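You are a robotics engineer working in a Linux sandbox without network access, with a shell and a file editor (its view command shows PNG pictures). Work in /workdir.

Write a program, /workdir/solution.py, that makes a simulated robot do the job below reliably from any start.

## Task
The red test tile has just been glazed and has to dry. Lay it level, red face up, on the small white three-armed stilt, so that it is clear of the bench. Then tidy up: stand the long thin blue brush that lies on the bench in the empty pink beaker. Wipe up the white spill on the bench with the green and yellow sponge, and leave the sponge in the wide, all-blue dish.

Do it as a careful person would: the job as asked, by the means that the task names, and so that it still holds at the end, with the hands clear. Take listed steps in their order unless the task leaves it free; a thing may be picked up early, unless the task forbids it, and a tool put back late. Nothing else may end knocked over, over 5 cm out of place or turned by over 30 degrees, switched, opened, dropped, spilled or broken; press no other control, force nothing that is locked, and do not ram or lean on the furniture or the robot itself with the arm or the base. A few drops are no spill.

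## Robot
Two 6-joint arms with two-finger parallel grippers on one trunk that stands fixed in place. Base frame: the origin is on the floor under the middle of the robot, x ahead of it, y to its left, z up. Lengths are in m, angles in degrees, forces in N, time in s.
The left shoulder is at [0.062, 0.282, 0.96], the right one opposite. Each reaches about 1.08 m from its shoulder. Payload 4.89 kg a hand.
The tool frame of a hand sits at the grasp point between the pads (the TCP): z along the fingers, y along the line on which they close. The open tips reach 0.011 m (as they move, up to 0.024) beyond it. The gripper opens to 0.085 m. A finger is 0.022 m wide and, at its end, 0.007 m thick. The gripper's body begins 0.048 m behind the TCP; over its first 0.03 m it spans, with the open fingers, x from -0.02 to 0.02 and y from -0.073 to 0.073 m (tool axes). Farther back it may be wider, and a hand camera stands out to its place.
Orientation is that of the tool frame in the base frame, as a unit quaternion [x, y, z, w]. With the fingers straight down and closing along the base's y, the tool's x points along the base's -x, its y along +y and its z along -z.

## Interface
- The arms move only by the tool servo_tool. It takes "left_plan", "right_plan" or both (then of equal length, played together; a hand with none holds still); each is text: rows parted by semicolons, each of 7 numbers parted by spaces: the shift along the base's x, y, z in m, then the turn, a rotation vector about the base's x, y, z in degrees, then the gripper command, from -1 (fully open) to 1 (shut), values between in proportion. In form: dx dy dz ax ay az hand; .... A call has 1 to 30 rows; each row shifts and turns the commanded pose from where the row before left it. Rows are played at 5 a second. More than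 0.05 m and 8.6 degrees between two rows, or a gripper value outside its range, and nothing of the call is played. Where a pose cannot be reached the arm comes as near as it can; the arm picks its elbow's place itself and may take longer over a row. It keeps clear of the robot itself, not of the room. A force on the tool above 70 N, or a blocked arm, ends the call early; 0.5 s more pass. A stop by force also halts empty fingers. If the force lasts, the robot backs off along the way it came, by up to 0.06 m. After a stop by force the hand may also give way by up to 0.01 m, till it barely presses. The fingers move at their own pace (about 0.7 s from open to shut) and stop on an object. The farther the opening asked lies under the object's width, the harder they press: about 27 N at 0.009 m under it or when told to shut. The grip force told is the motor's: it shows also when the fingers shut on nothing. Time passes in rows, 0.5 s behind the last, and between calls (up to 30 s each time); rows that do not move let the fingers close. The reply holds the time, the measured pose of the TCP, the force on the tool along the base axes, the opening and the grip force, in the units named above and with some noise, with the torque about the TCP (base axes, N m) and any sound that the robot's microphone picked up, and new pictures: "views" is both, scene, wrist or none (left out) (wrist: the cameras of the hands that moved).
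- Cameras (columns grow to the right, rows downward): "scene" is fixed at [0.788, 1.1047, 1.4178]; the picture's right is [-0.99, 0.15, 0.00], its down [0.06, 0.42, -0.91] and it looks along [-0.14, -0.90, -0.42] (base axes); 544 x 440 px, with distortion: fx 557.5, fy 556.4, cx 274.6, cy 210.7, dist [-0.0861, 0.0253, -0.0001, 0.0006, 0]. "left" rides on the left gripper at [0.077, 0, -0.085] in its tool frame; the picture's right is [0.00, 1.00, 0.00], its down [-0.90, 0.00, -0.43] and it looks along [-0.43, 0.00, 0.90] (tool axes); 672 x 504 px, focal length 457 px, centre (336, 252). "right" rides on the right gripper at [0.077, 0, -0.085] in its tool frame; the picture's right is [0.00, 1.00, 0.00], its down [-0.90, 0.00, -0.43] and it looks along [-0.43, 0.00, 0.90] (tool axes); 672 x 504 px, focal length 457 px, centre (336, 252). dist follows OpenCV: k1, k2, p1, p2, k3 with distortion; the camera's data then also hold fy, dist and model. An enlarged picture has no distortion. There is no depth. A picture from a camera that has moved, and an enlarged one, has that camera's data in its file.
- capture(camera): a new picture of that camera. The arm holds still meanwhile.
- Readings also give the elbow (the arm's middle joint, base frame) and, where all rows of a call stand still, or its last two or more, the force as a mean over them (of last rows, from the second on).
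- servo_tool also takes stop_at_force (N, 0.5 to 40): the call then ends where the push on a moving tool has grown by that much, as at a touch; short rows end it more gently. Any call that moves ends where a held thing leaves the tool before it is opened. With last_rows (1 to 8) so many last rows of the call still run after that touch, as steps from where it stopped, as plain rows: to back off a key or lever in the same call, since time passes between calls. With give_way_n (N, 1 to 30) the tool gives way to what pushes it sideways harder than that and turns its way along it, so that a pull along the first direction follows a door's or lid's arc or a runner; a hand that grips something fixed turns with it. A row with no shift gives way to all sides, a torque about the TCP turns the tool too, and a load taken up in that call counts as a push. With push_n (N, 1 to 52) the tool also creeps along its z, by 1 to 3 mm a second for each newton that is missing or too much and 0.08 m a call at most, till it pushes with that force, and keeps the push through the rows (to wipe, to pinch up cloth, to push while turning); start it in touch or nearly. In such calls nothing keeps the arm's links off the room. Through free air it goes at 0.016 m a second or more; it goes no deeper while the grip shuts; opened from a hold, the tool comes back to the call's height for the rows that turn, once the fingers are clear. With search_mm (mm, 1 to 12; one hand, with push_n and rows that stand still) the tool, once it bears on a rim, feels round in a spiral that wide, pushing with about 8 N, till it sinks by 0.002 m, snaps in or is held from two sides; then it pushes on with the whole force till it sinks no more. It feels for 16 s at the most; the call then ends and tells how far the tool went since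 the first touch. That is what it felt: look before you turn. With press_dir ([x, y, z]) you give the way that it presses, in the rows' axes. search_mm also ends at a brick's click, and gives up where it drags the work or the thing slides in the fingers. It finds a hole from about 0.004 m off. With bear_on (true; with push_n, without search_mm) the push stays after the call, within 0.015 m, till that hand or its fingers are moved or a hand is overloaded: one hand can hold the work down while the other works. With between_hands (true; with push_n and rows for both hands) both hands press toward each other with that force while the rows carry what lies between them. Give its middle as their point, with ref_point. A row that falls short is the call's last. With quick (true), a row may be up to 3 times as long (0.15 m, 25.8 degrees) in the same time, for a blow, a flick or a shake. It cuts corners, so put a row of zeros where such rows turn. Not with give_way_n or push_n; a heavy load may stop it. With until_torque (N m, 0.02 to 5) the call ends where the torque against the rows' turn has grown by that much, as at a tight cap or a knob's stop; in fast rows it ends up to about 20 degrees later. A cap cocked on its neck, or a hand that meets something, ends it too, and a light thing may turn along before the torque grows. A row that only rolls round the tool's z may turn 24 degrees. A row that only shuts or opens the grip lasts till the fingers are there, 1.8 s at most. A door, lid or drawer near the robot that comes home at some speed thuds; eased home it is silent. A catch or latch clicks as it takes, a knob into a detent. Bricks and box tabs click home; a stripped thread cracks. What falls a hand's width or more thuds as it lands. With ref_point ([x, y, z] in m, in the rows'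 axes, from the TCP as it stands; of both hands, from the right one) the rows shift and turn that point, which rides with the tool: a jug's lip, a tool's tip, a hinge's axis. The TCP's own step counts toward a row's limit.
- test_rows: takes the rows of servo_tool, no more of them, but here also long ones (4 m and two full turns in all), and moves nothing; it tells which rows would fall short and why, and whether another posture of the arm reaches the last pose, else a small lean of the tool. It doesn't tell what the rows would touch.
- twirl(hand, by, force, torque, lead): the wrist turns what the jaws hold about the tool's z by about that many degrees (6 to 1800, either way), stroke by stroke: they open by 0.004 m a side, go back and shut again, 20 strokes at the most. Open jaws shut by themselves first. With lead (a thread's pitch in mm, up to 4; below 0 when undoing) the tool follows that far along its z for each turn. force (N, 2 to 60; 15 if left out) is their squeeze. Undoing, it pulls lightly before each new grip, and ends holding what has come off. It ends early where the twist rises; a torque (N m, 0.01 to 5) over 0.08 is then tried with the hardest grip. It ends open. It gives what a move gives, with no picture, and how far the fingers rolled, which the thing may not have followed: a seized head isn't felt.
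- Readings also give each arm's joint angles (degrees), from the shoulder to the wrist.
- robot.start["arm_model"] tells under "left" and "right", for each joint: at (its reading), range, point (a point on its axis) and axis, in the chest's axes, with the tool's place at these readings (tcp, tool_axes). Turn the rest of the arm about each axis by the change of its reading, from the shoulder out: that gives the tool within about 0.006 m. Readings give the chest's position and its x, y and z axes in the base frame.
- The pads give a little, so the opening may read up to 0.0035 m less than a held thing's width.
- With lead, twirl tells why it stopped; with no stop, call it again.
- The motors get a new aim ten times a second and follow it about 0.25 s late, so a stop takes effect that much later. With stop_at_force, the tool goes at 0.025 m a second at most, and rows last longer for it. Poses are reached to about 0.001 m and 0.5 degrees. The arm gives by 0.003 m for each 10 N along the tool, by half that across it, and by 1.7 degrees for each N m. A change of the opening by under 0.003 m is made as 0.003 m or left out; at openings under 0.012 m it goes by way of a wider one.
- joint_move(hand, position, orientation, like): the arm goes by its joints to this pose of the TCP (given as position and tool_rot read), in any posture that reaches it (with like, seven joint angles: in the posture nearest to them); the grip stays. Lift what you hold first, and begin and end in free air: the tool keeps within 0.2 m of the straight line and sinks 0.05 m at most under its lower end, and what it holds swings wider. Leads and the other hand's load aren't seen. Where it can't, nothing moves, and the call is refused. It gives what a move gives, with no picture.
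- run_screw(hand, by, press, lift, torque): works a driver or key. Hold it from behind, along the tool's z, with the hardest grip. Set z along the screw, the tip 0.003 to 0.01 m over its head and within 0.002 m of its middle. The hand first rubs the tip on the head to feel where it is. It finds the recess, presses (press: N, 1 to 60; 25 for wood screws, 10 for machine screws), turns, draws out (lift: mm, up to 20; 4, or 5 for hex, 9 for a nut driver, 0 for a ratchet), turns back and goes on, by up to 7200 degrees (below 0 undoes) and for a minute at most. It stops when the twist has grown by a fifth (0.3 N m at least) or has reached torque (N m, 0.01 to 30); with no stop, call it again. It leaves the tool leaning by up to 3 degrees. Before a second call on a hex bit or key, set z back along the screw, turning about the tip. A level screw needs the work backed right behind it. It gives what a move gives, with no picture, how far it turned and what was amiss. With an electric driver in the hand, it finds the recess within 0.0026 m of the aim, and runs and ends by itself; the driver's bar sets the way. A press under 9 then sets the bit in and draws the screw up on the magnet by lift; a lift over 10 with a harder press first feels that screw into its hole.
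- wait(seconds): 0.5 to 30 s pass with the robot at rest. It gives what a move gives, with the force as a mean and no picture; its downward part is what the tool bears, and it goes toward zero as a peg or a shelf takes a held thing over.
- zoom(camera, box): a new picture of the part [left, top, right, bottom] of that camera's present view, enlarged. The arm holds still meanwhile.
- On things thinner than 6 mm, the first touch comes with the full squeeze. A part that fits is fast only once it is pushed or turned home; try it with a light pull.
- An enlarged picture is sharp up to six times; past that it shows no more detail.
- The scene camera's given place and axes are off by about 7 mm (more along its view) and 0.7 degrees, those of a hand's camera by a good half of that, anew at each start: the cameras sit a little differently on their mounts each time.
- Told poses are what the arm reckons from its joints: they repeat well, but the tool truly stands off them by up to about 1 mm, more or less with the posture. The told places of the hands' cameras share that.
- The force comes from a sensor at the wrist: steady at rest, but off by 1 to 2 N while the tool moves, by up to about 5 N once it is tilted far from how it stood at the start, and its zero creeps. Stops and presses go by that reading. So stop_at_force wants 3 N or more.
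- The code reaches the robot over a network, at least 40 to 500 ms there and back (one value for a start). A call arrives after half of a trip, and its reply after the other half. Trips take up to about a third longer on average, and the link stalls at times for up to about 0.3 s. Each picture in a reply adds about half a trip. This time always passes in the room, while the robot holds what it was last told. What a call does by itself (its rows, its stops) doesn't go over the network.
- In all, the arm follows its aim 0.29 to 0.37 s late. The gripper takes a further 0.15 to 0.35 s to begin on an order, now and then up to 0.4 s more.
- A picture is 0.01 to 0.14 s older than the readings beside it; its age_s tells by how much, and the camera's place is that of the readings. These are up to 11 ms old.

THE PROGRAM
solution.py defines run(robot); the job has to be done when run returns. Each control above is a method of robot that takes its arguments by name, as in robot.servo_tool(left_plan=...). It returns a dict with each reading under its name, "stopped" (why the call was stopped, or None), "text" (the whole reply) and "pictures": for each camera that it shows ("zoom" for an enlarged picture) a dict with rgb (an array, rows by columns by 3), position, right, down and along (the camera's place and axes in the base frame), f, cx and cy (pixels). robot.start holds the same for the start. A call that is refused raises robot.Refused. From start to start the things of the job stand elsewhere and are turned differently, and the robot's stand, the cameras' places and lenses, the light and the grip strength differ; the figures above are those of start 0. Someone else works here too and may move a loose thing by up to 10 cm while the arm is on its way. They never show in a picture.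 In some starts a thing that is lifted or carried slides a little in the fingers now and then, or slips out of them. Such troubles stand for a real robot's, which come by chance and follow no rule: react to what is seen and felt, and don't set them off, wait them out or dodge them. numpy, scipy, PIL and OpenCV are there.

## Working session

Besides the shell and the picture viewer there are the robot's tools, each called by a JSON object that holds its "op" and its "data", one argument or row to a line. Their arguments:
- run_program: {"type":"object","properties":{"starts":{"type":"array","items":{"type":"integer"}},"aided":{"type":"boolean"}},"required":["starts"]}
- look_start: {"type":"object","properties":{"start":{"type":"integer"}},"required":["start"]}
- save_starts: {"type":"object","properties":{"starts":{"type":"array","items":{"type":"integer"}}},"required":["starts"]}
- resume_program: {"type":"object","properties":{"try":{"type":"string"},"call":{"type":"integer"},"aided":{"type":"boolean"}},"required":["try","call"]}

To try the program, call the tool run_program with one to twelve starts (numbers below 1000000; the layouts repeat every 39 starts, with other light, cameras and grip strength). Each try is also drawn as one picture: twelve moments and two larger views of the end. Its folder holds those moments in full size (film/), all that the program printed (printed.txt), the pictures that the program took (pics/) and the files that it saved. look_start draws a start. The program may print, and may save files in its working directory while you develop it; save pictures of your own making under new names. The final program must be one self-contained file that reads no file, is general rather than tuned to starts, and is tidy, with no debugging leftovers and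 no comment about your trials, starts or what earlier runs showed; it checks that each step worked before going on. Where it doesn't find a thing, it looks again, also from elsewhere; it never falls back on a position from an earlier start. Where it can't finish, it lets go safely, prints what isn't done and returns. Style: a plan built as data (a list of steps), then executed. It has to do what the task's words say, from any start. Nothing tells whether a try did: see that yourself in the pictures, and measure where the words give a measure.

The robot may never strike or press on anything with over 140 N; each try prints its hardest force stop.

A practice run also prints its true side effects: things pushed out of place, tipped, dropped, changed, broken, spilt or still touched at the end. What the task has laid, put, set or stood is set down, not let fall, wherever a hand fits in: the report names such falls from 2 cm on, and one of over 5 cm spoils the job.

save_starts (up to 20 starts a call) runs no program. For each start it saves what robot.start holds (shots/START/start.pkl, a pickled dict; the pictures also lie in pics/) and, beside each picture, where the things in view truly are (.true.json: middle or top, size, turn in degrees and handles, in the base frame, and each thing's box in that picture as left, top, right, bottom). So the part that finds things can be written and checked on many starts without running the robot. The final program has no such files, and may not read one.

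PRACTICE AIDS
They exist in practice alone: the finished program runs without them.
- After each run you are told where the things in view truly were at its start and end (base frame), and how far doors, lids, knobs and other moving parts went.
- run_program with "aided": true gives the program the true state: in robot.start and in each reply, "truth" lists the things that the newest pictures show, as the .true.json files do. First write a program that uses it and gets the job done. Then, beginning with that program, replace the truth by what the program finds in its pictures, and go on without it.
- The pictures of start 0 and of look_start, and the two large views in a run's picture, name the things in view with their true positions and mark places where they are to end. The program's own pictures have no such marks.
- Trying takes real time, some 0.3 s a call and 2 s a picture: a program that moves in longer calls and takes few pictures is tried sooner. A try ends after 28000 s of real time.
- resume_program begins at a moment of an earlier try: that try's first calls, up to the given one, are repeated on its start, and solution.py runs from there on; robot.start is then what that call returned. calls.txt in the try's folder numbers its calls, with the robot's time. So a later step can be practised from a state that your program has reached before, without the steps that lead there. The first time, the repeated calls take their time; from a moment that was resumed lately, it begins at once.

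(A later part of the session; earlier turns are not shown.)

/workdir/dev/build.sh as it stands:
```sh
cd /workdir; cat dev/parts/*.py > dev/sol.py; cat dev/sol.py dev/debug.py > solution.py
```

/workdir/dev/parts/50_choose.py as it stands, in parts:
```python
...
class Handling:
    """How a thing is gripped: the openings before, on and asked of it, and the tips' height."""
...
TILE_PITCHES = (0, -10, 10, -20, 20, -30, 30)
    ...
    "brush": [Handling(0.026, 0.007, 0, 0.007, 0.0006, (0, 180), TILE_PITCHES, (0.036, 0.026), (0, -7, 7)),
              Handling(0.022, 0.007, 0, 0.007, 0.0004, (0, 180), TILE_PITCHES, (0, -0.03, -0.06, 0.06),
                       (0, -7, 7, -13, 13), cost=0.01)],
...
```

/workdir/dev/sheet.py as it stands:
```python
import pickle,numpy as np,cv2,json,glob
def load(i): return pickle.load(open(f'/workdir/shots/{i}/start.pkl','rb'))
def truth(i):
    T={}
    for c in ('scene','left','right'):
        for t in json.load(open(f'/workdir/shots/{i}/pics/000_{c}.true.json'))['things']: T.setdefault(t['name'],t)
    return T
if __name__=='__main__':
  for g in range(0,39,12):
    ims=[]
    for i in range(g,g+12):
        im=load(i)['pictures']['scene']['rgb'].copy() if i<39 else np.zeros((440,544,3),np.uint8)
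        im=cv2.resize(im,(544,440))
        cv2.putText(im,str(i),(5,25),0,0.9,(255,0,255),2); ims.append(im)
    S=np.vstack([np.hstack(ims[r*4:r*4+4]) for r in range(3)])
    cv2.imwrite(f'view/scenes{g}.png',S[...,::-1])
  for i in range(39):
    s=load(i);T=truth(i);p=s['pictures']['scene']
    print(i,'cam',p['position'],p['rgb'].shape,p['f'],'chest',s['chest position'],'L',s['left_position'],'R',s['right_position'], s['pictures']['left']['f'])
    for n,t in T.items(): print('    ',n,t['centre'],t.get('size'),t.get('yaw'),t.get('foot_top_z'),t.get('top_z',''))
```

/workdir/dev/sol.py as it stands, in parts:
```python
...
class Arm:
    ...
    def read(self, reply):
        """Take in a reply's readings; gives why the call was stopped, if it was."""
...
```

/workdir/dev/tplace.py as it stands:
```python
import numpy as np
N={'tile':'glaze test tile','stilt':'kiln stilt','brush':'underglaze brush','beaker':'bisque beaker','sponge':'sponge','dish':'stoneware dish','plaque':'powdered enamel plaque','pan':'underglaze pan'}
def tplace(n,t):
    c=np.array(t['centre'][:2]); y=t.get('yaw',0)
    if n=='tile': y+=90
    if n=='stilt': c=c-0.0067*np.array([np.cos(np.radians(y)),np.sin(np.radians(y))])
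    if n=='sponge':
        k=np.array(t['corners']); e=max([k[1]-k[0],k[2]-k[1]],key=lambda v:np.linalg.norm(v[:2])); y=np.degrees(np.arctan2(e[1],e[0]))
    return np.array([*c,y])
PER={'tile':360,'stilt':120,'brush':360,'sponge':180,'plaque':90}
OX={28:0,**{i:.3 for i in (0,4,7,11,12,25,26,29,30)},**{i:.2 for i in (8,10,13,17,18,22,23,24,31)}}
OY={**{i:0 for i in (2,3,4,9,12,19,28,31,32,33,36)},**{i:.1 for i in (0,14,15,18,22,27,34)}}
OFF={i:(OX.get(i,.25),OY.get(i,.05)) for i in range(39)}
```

```bash
cd /workdir/dev; python3 - <<'E'
s=open('parts/50_choose.py').read()
s=s.replace("Handling(0.022, 0.007, 0, 0.007, 0.0004, (0, 180), TILE_PITCHES, (0, -0.03, -0.06, 0.06),","Handling(0.02, 0.007, 0, 0.007, 0.0004, (0, 180), TILE_PITCHES, (0, -0.03, -0.055, -0.076, 0.05),")
open('parts/50_choose.py','w').write(s)
E
sh build.sh; python3 tplan.py 12 27 35
```

```text
12 | til r p0 r0 w50 34/70 | bru RELAY l [ -0.08   0.   -13.  ] to [0.7  0.22] 18 | spo r p20 r0 w46 46/77/45 2s
27 | til l p0 r0 w50 52/37 | bru l p0 r0 w7 17/23 x50 y-0 | DRAG l p55 [-0.2  -0.03] 1s
35 | til l p0 r0 w50 52/70 | bru RELAY l [ 0.02 10.    0.  ] to [0.71 0.05] 33 | spo RELAY l [0.01 0.   0.  ] to [ 0.65 -0.01] 26 2s
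```

{"op": "run_program", "data": {
  "starts": [0,7,12,13,19,21,24,27,28,35,36,38],
  "aided": true
}}

```text
start 0: the program ran to its end; ended at 384 s after 204 calls; force stops 0; side effects: none; picture: runs/011_start0/film.png
truly, at the start (base frame, m): glaze test tile middle [0.669, 0.079, 0.884], turned -122.0 degrees; kiln stilt middle [0.834, 0.019, 0.884], turned 128.0 degrees; underglaze brush middle [0.853, 0.349, 0.884], turned -7.0 degrees; bisque beaker middle [0.732, 0.555, 0.932], turned -137.0 degrees; sponge middle [0.947, 0.136, 0.897]; stoneware dish middle [0.89, -0.378, 0.895], turned -172.0 degrees; powdered enamel plaque middle [0.714, 0.28, 0.882], turned -80.0 degrees
truly, at the end (base frame, m): glaze test tile middle [0.84, 0.012, 0.892], turned -120.0 degrees; underglaze brush middle [0.759, 0.554, 0.974], turned -15.0 degrees; bisque beaker middle [0.732, 0.555, 0.932], turned -137.0 degrees; sponge middle [0.893, -0.375, 0.908]; stoneware dish middle [0.89, -0.378, 0.895], turned -172.0 degrees
truly, parts that move: clay extruder ram slides from 0 (shut) to 75 (open) mm: -0 at the start, -0 to -0 on the way, -0 at the end; clay bench stamps drawer slides from 0 (shut) to 317 (open) mm: 0 at the start, 0 to 0 on the way, 0 at the end; clay extruder lever turns from 0 (shut) to 70 (open) degrees: -0 at the start, -0 to -0 on the way, -0 at the end; tile press lever turns from 0 (shut) to 70 (open) degrees: -0 at the start, -0 to -0 on the way, -0 at the end; tile press ram slides from 0 (shut) to 60 (open) mm: -0 at the start, -0 to -0 on the way, -0 at the end; clay bench tests drawer slides from 0 (shut) to 317 (open) mm: 0 at the start, 0 to 0 on the way, 0 at the end; banding wheel top turns from 0 (shut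) to 360 (open) degrees: -0 at the start, -0 to -0 on the way, -0 at the end; pug mill lid turns from 0 (shut) to 100 (open) degrees: -0 at the start, -0 to -0 on the way, -0 at the end

start 7: the program ran to its end; ended at 280 s after 164 calls; force stops 0; side effects: none; picture: runs/011_start7/film.png
truly, at the start (base frame, m): glaze test tile middle [0.825, -0.012, 0.884], turned -108.0 degrees; kiln stilt middle [0.623, 0.041, 0.884], turned 67.0 degrees; underglaze brush middle [0.86, 0.189, 0.884], turned -120.0 degrees; bisque beaker middle [0.918, 0.481, 0.932], turned -67.0 degrees; sponge middle [1.025, 0.009, 0.896]; stoneware dish middle [0.849, -0.458, 0.895], turned 11.0 degrees; underglaze pan middle [0.779, -0.33, 0.89], turned -90.0 degrees
truly, at the end (base frame, m): glaze test tile middle [0.621, 0.033, 0.892], turned -90.0 degrees; underglaze brush middle [0.937, 0.498, 0.973], turned 44.0 degrees; bisque beaker middle [0.918, 0.481, 0.932], turned -67.0 degrees; sponge middle [0.85, -0.459, 0.907]; stoneware dish middle [0.849, -0.458, 0.895], turned 11.0 degrees
truly, parts that move: clay extruder ram slides from 0 (shut) to 75 (open) mm: -0 at the start, -0 to -0 on the way, -0 at the end; clay bench stamps drawer slides from 0 (shut) to 317 (open) mm: 0 at the start, 0 to 0 on the way, 0 at the end; clay extruder lever turns from 0 (shut) to 70 (open) degrees: -0 at the start, -0 to -0 on the way, -0 at the end; tile press lever turns from 0 (shut) to 70 (open) degrees: -0 at the start, -0 to -0 on the way, -0 at the end; tile press ram slides from 0 (shut) to 60 (open) mm: -0 at the start, -0 to -0 on the way, -0 at the end; pug mill lid turns from 0 (shut) to 100 (open) degrees: -0 at the start, -0 to -0 on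 the way, -0 at the end; banding wheel top turns from 0 (shut) to 360 (open) degrees: -0 at the start, -0 to -0 on the way, -0 at the end; clay bench cloths drawer slides from 0 (shut) to 317 (open) mm: 0 at the start, 0 to 0 on the way, 0 at the end

start 12: the program ran to its end; ended at 378 s after 206 calls; force stops 0; side effects: none; picture: runs/011_start12/film.png
truly, at the start (base frame, m): glaze test tile middle [0.785, -0.08, 0.884], turned -7.0 degrees; kiln stilt middle [0.701, -0.01, 0.884], turned 169.0 degrees; underglaze brush middle [0.97, 0.139, 0.884], turned -92.0 degrees; bisque beaker middle [0.809, 0.404, 0.932], turned 95.0 degrees; sponge middle [0.86, 0.078, 0.896]; stoneware dish middle [0.878, -0.417, 0.895], turned -71.0 degrees
truly, at the end (base frame, m): glaze test tile middle [0.709, -0.011, 0.892], turned 0.0 degrees; underglaze brush middle [0.811, 0.378, 0.973], turned -89.0 degrees; bisque beaker middle [0.809, 0.404, 0.932], turned 95.0 degrees; sponge middle [0.875, -0.418, 0.907]; stoneware dish middle [0.878, -0.417, 0.895], turned -71.0 degrees
truly, parts that move: clay extruder ram slides from 0 (shut) to 75 (open) mm: -0 at the start, -0 to -0 on the way, -0 at the end; clay bench stamps drawer slides from 0 (shut) to 317 (open) mm: 0 at the start, 0 to 0 on the way, 0 at the end; clay extruder lever turns from 0 (shut) to 70 (open) degrees: -0 at the start, -0 to -0 on the way, -0 at the end; tile press lever turns from 0 (shut) to 70 (open) degrees: -0 at the start, -0 to -0 on the way, -0 at the end; tile press ram slides from 0 (shut) to 60 (open) mm: -0 at the start, -0 to -0 on the way, -0 at the end; clay bench cloths drawer slides from 0 (shut) to 317 (open) mm: 0 at the start, 0 to 0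 on the way, 0 at the end; banding wheel top turns from 0 (shut) to 360 (open) degrees: -0 at the start, -0 to -0 on the way, -0 at the end

start 13: the program ran to its end; ended at 267 s after 160 calls; force stops 0; side effects: none; picture: runs/011_start13/film.png
truly, at the start (base frame, m): glaze test tile middle [0.72, -0.049, 0.884], turned 175.0 degrees; kiln stilt middle [0.561, -0.008, 0.884], turned -44.0 degrees; underglaze brush middle [0.673, 0.069, 0.884], turned 178.0 degrees; bisque beaker middle [0.762, 0.247, 0.932], turned 19.0 degrees; sponge middle [0.909, 0.0, 0.896]; stoneware dish middle [0.792, -0.37, 0.895], turned -90.0 degrees; powdered enamel plaque middle [0.632, 0.23, 0.882], turned -80.0 degrees
truly, at the end (base frame, m): glaze test tile middle [0.554, -0.003, 0.892], turned 180.0 degrees; kiln stilt middle [0.561, -0.008, 0.884], turned -44.0 degrees; underglaze brush middle [0.774, 0.271, 0.973], turned 73.0 degrees; bisque beaker middle [0.762, 0.247, 0.932], turned 19.0 degrees; sponge middle [0.791, -0.372, 0.907]; stoneware dish middle [0.792, -0.37, 0.895], turned -90.0 degrees; clay slug middle [0.58, -0.5, 0.902], turned -90.0 degrees
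truly, parts that move: clay extruder ram slides from 0 (shut) to 75 (open) mm: -0 at the start, -0 to -0 on the way, -0 at the end; clay extruder lever turns from 0 (shut) to 70 (open) degrees: -0 at the start, -0 to -0 on the way, -0 at the end; tile press lever turns from 0 (shut) to 70 (open) degrees: -0 at the start, -0 to -0 on the way, -0 at the end; clay bench stamps drawer slides from 0 (shut) to 317 (open) mm: 0 at the start, 0 to 0 on the way, 0 at the end; tile press ram slides from 0 (shut) to 60 (open) mm: -0 at the start, -0 to -0 on the way, -0 at the end; pug mill lid turns from 0 (shut) to 100 (open) degrees: -0 at the start, -0 to -0 on the way, -0 at the end; banding wheel top turns from 0 (shut) to 360 (open) degrees: -0 at the start, -0 to -0 on the way, -0 at the end; clay bench cloths drawer slides from 0 (shut) to 317 (open) mm: 0 at the start, 0 to 0 on the way, 0 at the end

start 19: the program ran to its end; ended at 335 s after 195 calls; force stops 0; side effects: none; picture: runs/011_start19/film.png
truly, at the start (base frame, m): glaze test tile middle [0.844, -0.068, 0.884], turned -43.0 degrees; kiln stilt middle [0.625, 0.063, 0.884], turned -120.0 degrees; underglaze brush middle [0.921, 0.219, 0.884], turned -162.0 degrees; bisque beaker middle [0.694, 0.349, 0.932], turned 19.0 degrees; sponge middle [1.038, -0.044, 0.896]; stoneware dish middle [0.98, -0.326, 0.895], turned -176.0 degrees; powdered enamel plaque middle [0.705, 0.18, 0.882], turned -80.0 degrees
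truly, at the end (base frame, m): glaze test tile middle [0.631, 0.071, 0.892], turned -45.0 degrees; kiln stilt middle [0.625, 0.063, 0.884], turned -120.0 degrees; underglaze brush middle [0.684, 0.325, 0.973], turned -106.0 degrees; bisque beaker middle [0.694, 0.349, 0.932], turned 19.0 degrees; sponge middle [0.979, -0.326, 0.907]; stoneware dish middle [0.98, -0.326, 0.895], turned -176.0 degrees; clay slug middle [0.63, -0.55, 0.902], turned -90.0 degrees
truly, parts that move: clay extruder ram slides from 0 (shut) to 75 (open) mm: -0 at the start, -0 to -0 on the way, -0 at the end; clay extruder lever turns from 0 (shut) to 70 (open) degrees: -0 at the start, -0 to -0 on the way, -0 at the end; clay bench stamps drawer slides from 0 (shut) to 317 (open) mm: 0 at the start, 0 to 0 on the way, 0 at the end; tile press lever turns from 0 (shut) to 70 (open) degrees: -0 at the start, -0 to -0 on the way, -0 at the end; tile press ram slides from 0 (shut) to 60 (open) mm: -0 at the start, -0 to -0 on the way, -0 at the end; pug mill lid turns from 0 (shut) to 100 (open) degrees: -0 at the start, -0 to -0 on the way, -0 at the end; clay bench cloths drawer slides from 0 (shut) to 317 (open) mm: 0 at the start, 0 to 0 on the way, 0 at the end; banding wheel top turns from 0 (shut) to 360 (open) degrees: -0 at the start, -0 to -0 on the way, -0 at the end

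start 21: the program ran to its end; ended at 342 s after 192 calls; force stops 0; side effects: none; picture: runs/011_start21/film.png
truly, at the start (base frame, m): glaze test tile middle [0.702, 0.088, 0.884], turned 100.0 degrees; kiln stilt middle [0.607, 0.174, 0.884], turned 163.0 degrees; underglaze brush middle [0.872, 0.307, 0.884], turned 10.0 degrees; bisque beaker middle [0.773, 0.408, 0.932], turned 101.0 degrees; sponge middle [0.939, -0.013, 0.896]; stoneware dish middle [0.851, -0.37, 0.895], turned -90.0 degrees
truly, at the end (base frame, m): glaze test tile middle [0.613, 0.172, 0.892], turned 30.0 degrees; underglaze brush middle [0.795, 0.393, 0.973], turned -29.0 degrees; bisque beaker middle [0.773, 0.408, 0.932], turned 101.0 degrees; sponge middle [0.851, -0.371, 0.907]; stoneware dish middle [0.851, -0.37, 0.895], turned -90.0 degrees; clay slug middle [0.63, -0.5, 0.902], turned -90.0 degrees
truly, parts that move: clay extruder ram slides from 0 (shut) to 75 (open) mm: -0 at the start, -0 to -0 on the way, -0 at the end; clay extruder lever turns from 0 (shut) to 70 (open) degrees: -0 at the start, -0 to -0 on the way, -0 at the end; clay bench stamps drawer slides from 0 (shut) to 317 (open) mm: 0 at the start, 0 to 0 on the way, 0 at the end; tile press lever turns from 0 (shut) to 70 (open) degrees: -0 at the start, -0 to -0 on the way, -0 at the end; tile press ram slides from 0 (shut) to 60 (open) mm: -0 at the start, -0 to -0 on the way, -0 at the end; clay bench cloths drawer slides from 0 (shut) to 317 (open) mm: 0 at the start, 0 to 0 on the way, 0 at the end; banding wheel top turns from 0 (shut) to 360 (open) degrees: -0 at the start, -0 to -0 on the way, -0 at the end; clay bench sponges drawer slides from 0 (shut) to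 317 (open) mm: 0 at the start, 0 to 0 on the way, 0 at the end

start 24: the program ran to its end; ended at 287 s after 159 calls; force stops 0; side effects: none; picture: runs/011_start24/film.png
truly, at the start (base frame, m): glaze test tile middle [0.773, 0.111, 0.884], turned 40.0 degrees; kiln stilt middle [0.56, 0.059, 0.884], turned -144.0 degrees; underglaze brush middle [0.699, 0.085, 0.884], turned 90.0 degrees; bisque beaker middle [0.68, 0.401, 0.932], turned -29.0 degrees; sponge middle [0.819, -0.018, 0.896]; stoneware dish middle [0.767, -0.461, 0.895], turned 5.0 degrees
truly, at the end (base frame, m): glaze test tile middle [0.567, 0.063, 0.892], turned 45.0 degrees; underglaze brush middle [0.682, 0.376, 0.974], turned -90.0 degrees; bisque beaker middle [0.68, 0.401, 0.932], turned -29.0 degrees; sponge middle [0.765, -0.46, 0.907]; stoneware dish middle [0.767, -0.461, 0.895], turned 5.0 degrees; clay slug middle [0.58, -0.5, 0.902], turned -90.0 degrees
truly, parts that move: clay extruder ram slides from 0 (shut) to 75 (open) mm: -0 at the start, -0 to -0 on the way, -0 at the end; clay extruder lever turns from 0 (shut) to 70 (open) degrees: -0 at the start, -0 to -0 on the way, -0 at the end; tile press lever turns from 0 (shut) to 70 (open) degrees: -0 at the start, -0 to -0 on the way, -0 at the end; clay bench stamps drawer slides from 0 (shut) to 317 (open) mm: 0 at the start, 0 to 0 on the way, 0 at the end; tile press ram slides from 0 (shut) to 60 (open) mm: -0 at the start, -0 to -0 on the way, -0 at the end; pug mill lid turns from 0 (shut) to 100 (open) degrees: -0 at the start, -0 to -0 on the way, -0 at the end; banding wheel top turns from 0 (shut) to 360 (open) degrees: -0 at the start, -0 to -0 on the way, -0 at the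 end; clay bench sponges drawer slides from 0 (shut) to 317 (open) mm: 0 at the start, 0 to 0 on the way, 0 at the end

start 27: the program ran to its end; ended at 1021 s after 534 calls; force stops 0; side effects: clay sponge was laid on the spill, not wiped over it; picture: runs/011_start27/film.png
truly, at the start (base frame, m): glaze test tile middle [0.659, 0.106, 0.884], turned 66.0 degrees; kiln stilt middle [0.806, 0.301, 0.884], turned -178.0 degrees; underglaze brush middle [0.916, 0.269, 0.884], turned 75.0 degrees; bisque beaker middle [0.727, 0.402, 0.932], turned 58.0 degrees; sponge middle [1.027, 0.073, 0.896]; stoneware dish middle [0.834, -0.326, 0.895], turned -89.0 degrees; powdered enamel plaque middle [0.689, 0.28, 0.882], turned -80.0 degrees; underglaze pan middle [0.719, -0.28, 0.89], turned -90.0 degrees
truly, at the end (base frame, m): glaze test tile middle [0.814, 0.301, 0.892], turned 89.0 degrees; underglaze brush middle [0.73, 0.376, 0.974], turned -89.0 degrees; bisque beaker middle [0.727, 0.402, 0.932], turned 58.0 degrees; sponge middle [1.026, 0.072, 0.897]; stoneware dish middle [0.834, -0.326, 0.895], turned -89.0 degrees; clay slug middle [0.63, -0.45, 0.902], turned -90.0 degrees
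truly, parts that move: clay extruder ram slides from 0 (shut) to 75 (open) mm: -0 at the start, -0 to -0 on the way, -0 at the end; clay extruder lever turns from 0 (shut) to 70 (open) degrees: -0 at the start, -0 to -0 on the way, -0 at the end; clay bench stamps drawer slides from 0 (shut) to 317 (open) mm: 0 at the start, 0 to 0 on the way, 0 at the end; tile press lever turns from 0 (shut) to 70 (open) degrees: -0 at the start, -0 to -0 on the way, -0 at the end; tile press ram slides from 0 (shut) to 60 (open) mm: -0 at the start, -0 to -0 on the way, -0 at the end; banding wheel top turns from 0 (shut) to 360 (open) degrees: -0 at the start, -0 to -0 on the way, -0 at the end; clay bench cloths drawer slides from 0 (shut) to 317 (open) mm: 0 at the start, 0 to 0 on the way, 0 at the end; clay bench tools drawer slides from 0 (shut) to 317 (open) mm: 0 at the start, 0 to 0 on the way, 0 at the end

start 28: the program ran to its end; ended at 603 s after 312 calls; force stops 0; side effects: clay sponge was laid on the spill, not wiped over it; picture: runs/011_start28/film.png
truly, at the start (base frame, m): glaze test tile middle [0.415, -0.012, 0.884], turned -159.0 degrees; kiln stilt middle [0.344, 0.071, 0.884], turned 77.0 degrees; underglaze brush middle [0.548, 0.124, 0.884], turned 69.0 degrees; bisque beaker middle [0.452, 0.448, 0.932], turned 86.0 degrees; sponge middle [0.852, -0.023, 0.896]; stoneware dish middle [0.62, -0.34, 0.895], turned 5.0 degrees; tile press lever middle [0.743, 0.058, 1.233], turned to -0.0 degrees (shut 0.0, open 70.0); clay extruder ram middle [0.76, -0.18, 1.156], slid to -0.0 (shut 0.0, open 0.075); powdered enamel plaque middle [0.45, 0.18, 0.882], turned -80.0 degrees; tile press ram middle [0.765, 0.1, 1.009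], slid to -0.0 (shut 0.0, open 0.06); underglaze pan middle [0.48, -0.38, 0.89], turned -90.0 degrees
truly, at the end (base frame, m): underglaze brush middle [0.438, 0.47, 0.972], turned 125.0 degrees; bisque beaker middle [0.452, 0.448, 0.932], turned 86.0 degrees; sponge middle [0.852, -0.023, 0.896]; stoneware dish middle [0.62, -0.34, 0.895], turned 5.0 degrees; clay slug middle [0.38, -0.55, 0.902], turned -90.0 degrees; underglaze pan middle [0.48, -0.38, 0.89], turned -90.0 degrees; clay scrap middle [0.45, -0.65, 0.907], turned -90.0 degrees; stoneware clay lump middle [0.45, 0.7, 0.934]; terracotta clay lump middle [0.6, 0.68, 0.934]
truly, parts that move: tile press lever turns from 0 (shut) to 70 (open) degrees: -0 at the start, -0 to -0 on the way, -0 at the end; clay extruder ram slides from 0 (shut) to 75 (open) mm: -0 at the start, -0 to -0 on the way, -0 at the end; tile press ram slides from 0 (shut) to 60 (open) mm: -0 at the start, -0 to -0 on the way, 0 at the end; clay bench stamps drawer slides from 0 (shut) to 317 (open) mm: 0 at the start, 0 to 0 on the way, 0 at the end; clay extruder lever turns from 0 (shut) to 70 (open) degrees: -0 at the start, -0 to -0 on the way, -0 at the end; pug mill lid turns from 0 (shut) to 100 (open) degrees: -0 at the start, -0 to -0 on the way, -0 at the end; banding wheel top turns from 0 (shut) to 360 (open) degrees: -0 at the start, -0 to -0 on the way, -0 at the end; clay bench cloths drawer slides from 0 (shut) to 317 (open) mm: 0 at the start, 0 to 0 on the way, 0 at the end

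start 35: the program ran to its end; ended at 696 s after 434 calls; force stops 0; side effects: clay sponge was laid on the spill, not wiped over it; picture: runs/011_start35/film.png
truly, at the start (base frame, m): glaze test tile middle [0.683, 0.038, 0.884], turned 51.0 degrees; kiln stilt middle [0.57, 0.184, 0.884], turned 91.0 degrees; underglaze brush middle [0.873, 0.029, 0.884], turned -25.0 degrees; bisque beaker middle [0.765, 0.478, 0.932], turned 25.0 degrees; sponge middle [0.901, 0.158, 0.896]; stoneware dish middle [0.787, -0.425, 0.895], turned 5.0 degrees; underglaze pan middle [0.66, -0.313, 0.89], turned -90.0 degrees; clay slug middle [0.63, -0.5, 0.902], turned -90.0 degrees
truly, at the end (base frame, m): glaze test tile middle [0.57, 0.178, 0.892], turned 45.0 degrees; underglaze brush middle [0.789, 0.468, 0.972], turned -22.0 degrees; bisque beaker middle [0.765, 0.478, 0.932], turned 25.0 degrees; sponge middle [0.899, 0.155, 0.896]; stoneware dish middle [0.787, -0.425, 0.895], turned 5.0 degrees; clay slug middle [0.63, -0.5, 0.902], turned -90.0 degrees
truly, parts that move: clay extruder ram slides from 0 (shut) to 75 (open) mm: -0 at the start, -0 to -0 on the way, -0 at the end; clay extruder lever turns from 0 (shut) to 70 (open) degrees: -0 at the start, -0 to -0 on the way, -0 at the end; clay bench stamps drawer slides from 0 (shut) to 317 (open) mm: 0 at the start, 0 to 0 on the way, 0 at the end; tile press lever turns from 0 (shut) to 70 (open) degrees: -0 at the start, -0 to -0 on the way, -0 at the end; tile press ram slides from 0 (shut) to 60 (open) mm: -0 at the start, -0 to -0 on the way, -0 at the end; pug mill lid turns from 0 (shut) to 100 (open) degrees: -0 at the start, -0 to -0 on the way, -0 at the end; banding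 wheel top turns from 0 (shut) to 360 (open) degrees: -0 at the start, -0 to -0 on the way, -0 at the end; clay bench sponges drawer slides from 0 (shut) to 317 (open) mm: 0 at the start, 0 to 0 on the way, 0 at the end

start 36: the program ran to its end; ended at 323 s after 167 calls; force stops 0; side effects: none; picture: runs/011_start36/film.png
truly, at the start (base frame, m): glaze test tile middle [0.691, -0.077, 0.884], turned 47.0 degrees; kiln stilt middle [0.778, 0.04, 0.884], turned -127.0 degrees; underglaze brush middle [0.851, -0.075, 0.884], turned 79.0 degrees; bisque beaker middle [0.666, 0.36, 0.932], turned 131.0 degrees; sponge middle [0.883, 0.099, 0.896]; stoneware dish middle [0.844, -0.412, 0.895], turned 61.0 degrees; underglaze pan middle [0.698, -0.38, 0.89], turned -90.0 degrees; powdered enamel plaque middle [0.668, 0.18, 0.882], turned -80.0 degrees; clay slug middle [0.63, -0.55, 0.902], turned -90.0 degrees
truly, at the end (base frame, m): glaze test tile middle [0.782, 0.044, 0.892], turned 45.0 degrees; underglaze brush middle [0.663, 0.385, 0.973], turned 103.0 degrees; bisque beaker middle [0.666, 0.36, 0.932], turned 131.0 degrees; sponge middle [0.844, -0.413, 0.907]; stoneware dish middle [0.844, -0.412, 0.895], turned 61.0 degrees; clay slug middle [0.63, -0.55, 0.902], turned -90.0 degrees
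truly, parts that move: clay extruder ram slides from 0 (shut) to 75 (open) mm: -0 at the start, -0 to -0 on the way, -0 at the end; clay extruder lever turns from 0 (shut) to 70 (open) degrees: -0 at the start, -0 to -0 on the way, -0 at the end; clay bench stamps drawer slides from 0 (shut) to 317 (open) mm: 0 at the start, 0 to 0 on the way, 0 at the end; tile press lever turns from 0 (shut) to 70 (open) degrees: -0 at the start, -0 to -0 on the way, -0 at the end; tile press ram slides from 0 (shut) to 60 (open) mm: -0 at the start, -0 to -0 on the way, -0 at the end; pug mill lid turns from 0 (shut) to 100 (open) degrees: -0 at the start, -0 to -0 on the way, -0 at the end; clay bench cloths drawer slides from 0 (shut) to 317 (open) mm: 0 at the start, 0 to 0 on the way, 0 at the end; banding wheel top turns from 0 (shut) to 360 (open) degrees: -0 at the start, -0 to -0 on the way, -0 at the end

start 38: the program ran to its end; ended at 1840 s after 890 calls; force stops 0; side effects: clay sponge tipped; clay sponge was laid on the spill, not wiped over it; picture: runs/011_start38/film.png
truly, at the start (base frame, m): glaze test tile middle [0.588, 0.078, 0.884], turned 142.0 degrees; kiln stilt middle [0.749, 0.192, 0.884], turned -125.0 degrees; underglaze brush middle [0.867, 0.34, 0.884], turned -124.0 degrees; bisque beaker middle [0.736, 0.325, 0.932], turned -24.0 degrees; sponge middle [0.973, 0.008, 0.896]; stoneware dish middle [0.85, -0.455, 0.895], turned 180.0 degrees
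truly, at the end (base frame, m): glaze test tile middle [0.754, 0.198, 0.892], turned 164.0 degrees; underglaze brush middle [0.744, 0.3, 0.972], turned -73.0 degrees; bisque beaker middle [0.736, 0.325, 0.932], turned -24.0 degrees; sponge middle [0.928, 0.002, 0.913]; stoneware dish middle [0.85, -0.455, 0.895], turned 180.0 degrees; clay slug middle [0.63, -0.5, 0.902], turned -90.0 degrees
truly, parts that move: clay extruder ram slides from 0 (shut) to 75 (open) mm: -0 at the start, -0 to -0 on the way, -0 at the end; clay extruder lever turns from 0 (shut) to 70 (open) degrees: -0 at the start, -0 to -0 on the way, -0 at the end; clay bench stamps drawer slides from 0 (shut) to 317 (open) mm: 0 at the start, 0 to 0 on the way, 0 at the end; tile press lever turns from 0 (shut) to 70 (open) degrees: -0 at the start, -0 to -0 on the way, -0 at the end; tile press ram slides from 0 (shut) to 60 (open) mm: -0 at the start, -0 to -0 on the way, -0 at the end; pug mill lid turns from 0 (shut) to 100 (open) degrees: -0 at the start, -0 to -0 on the way, -0 at the end; banding wheel top turns from 0 (shut) to 360 (open) degrees: -0 at the start, -0 to -0 on the way, -0 at the end; clay bench cloths drawer slides from 0 (shut) to 317 (open) mm: 0 at the start, 0 to 0 on the way, 0 at the end
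```

```bash
cd /workdir; ls; cat dev/build.sh; wc -l dev/parts/*; cat dev/debug.py; ls dev
```

```text
dev
pics
runs
shots
solution.py
start0
view
cd /workdir; cat dev/parts/*.py > dev/sol.py; cat dev/sol.py dev/debug.py > solution.py
   34 dev/parts/00_head.py
  203 dev/parts/10_geom.py
  286 dev/parts/20_vision.py
  152 dev/parts/30_world.py
   90 dev/parts/40_arm.py
  209 dev/parts/50_choose.py
  436 dev/parts/60_worker.py
 1410 total


# ---- development wrapper
import pickle as _pickle, time as _time, traceback as _tb, builtins as _b
_LOG = open("log.txt", "w")
_REC = []
def print(*a, **k):
    _b.print(f"[{len(_REC)}]", *a, file=_LOG, flush=True)
class _Spy:
    def __init__(s, r): s.r, s.start, s.Refused = r, r.start, r.Refused
    def __getattr__(s, n):
        f = getattr(s.r, n)
        def g(**k):
            rep = f(**k)
            import sys
            fr, st = sys._getframe(1), []
            while fr and fr.f_code.co_name != 'run':
                st.append(fr.f_code.co_name); fr = fr.f_back
            w = _W[0] if _W else None
            info = dict(stack=st[::-1])
            if w and n == 'capture':
                a = w.left if k['camera'] == 'left' else w.right
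                info.update(frame=a.frame, err=a.mount_error, width=a.width, load=a.load and (a.load.name, a.load.frame.copy()), places=dict(w.world.places), anchor=w.world.anchor)
            rr = {kk: v for kk, v in rep.items() if kk not in ('text', 'pictures')}
            if n == 'capture':
                p = dict(rep['pictures'][k['camera']]); p['rgb'] = cv2.imencode('.png', p['rgb'])[1]; rr['picture'] = p
            if w: info['loads'] = [a.load and (a.load.name, a.load.frame.copy()) for a in w.arms]
            _REC.append((n, k, rr, info))
            if rep.get('stopped') and 'as was asked' not in rep['stopped']: print('STOPPED', rep['stopped'], st[::-1])
            if 'sound' in rep.get('text', ''): print('SOUND', [l for l in rep['text'].split('\n') if 'sound' in l])
            return rep
        return g
_W = []
_init = Worker.__init__
def _init2(self, robot): _init(self, robot); _W[:] = [self]
Worker.__init__ = _init2
_run = run
def run(robot):
    t = _time.time(); c = _time.process_time()
    try:
        _run(_Spy(robot))
    except Exception:
        print(_tb.format_exc()); _b.print(_tb.format_exc().splitlines()[-1])
    finally:
        print('calls', len(_REC), 'pics', sum(r[0] == 'capture' for r in _REC), 'real %.0f cpu %.0f' % (_time.time() - t, _time.process_time() - c), 'clock', [r[2].get('clock') for r in _REC if 'clock' in r[2]][-1:])
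        _pickle.dump(_REC, open('rec.pkl', 'wb'))
base.py
build.sh
debug.py
fing.py
lay.py
m2.py
mont.py
offs.py
parts
rec.py
sheet.py
sol.py
t1.py
tab.py
tcal.py
tex.py
tfind.py
tplace.py
tplan.py
tri.py
tsp.py
vis0.py
```

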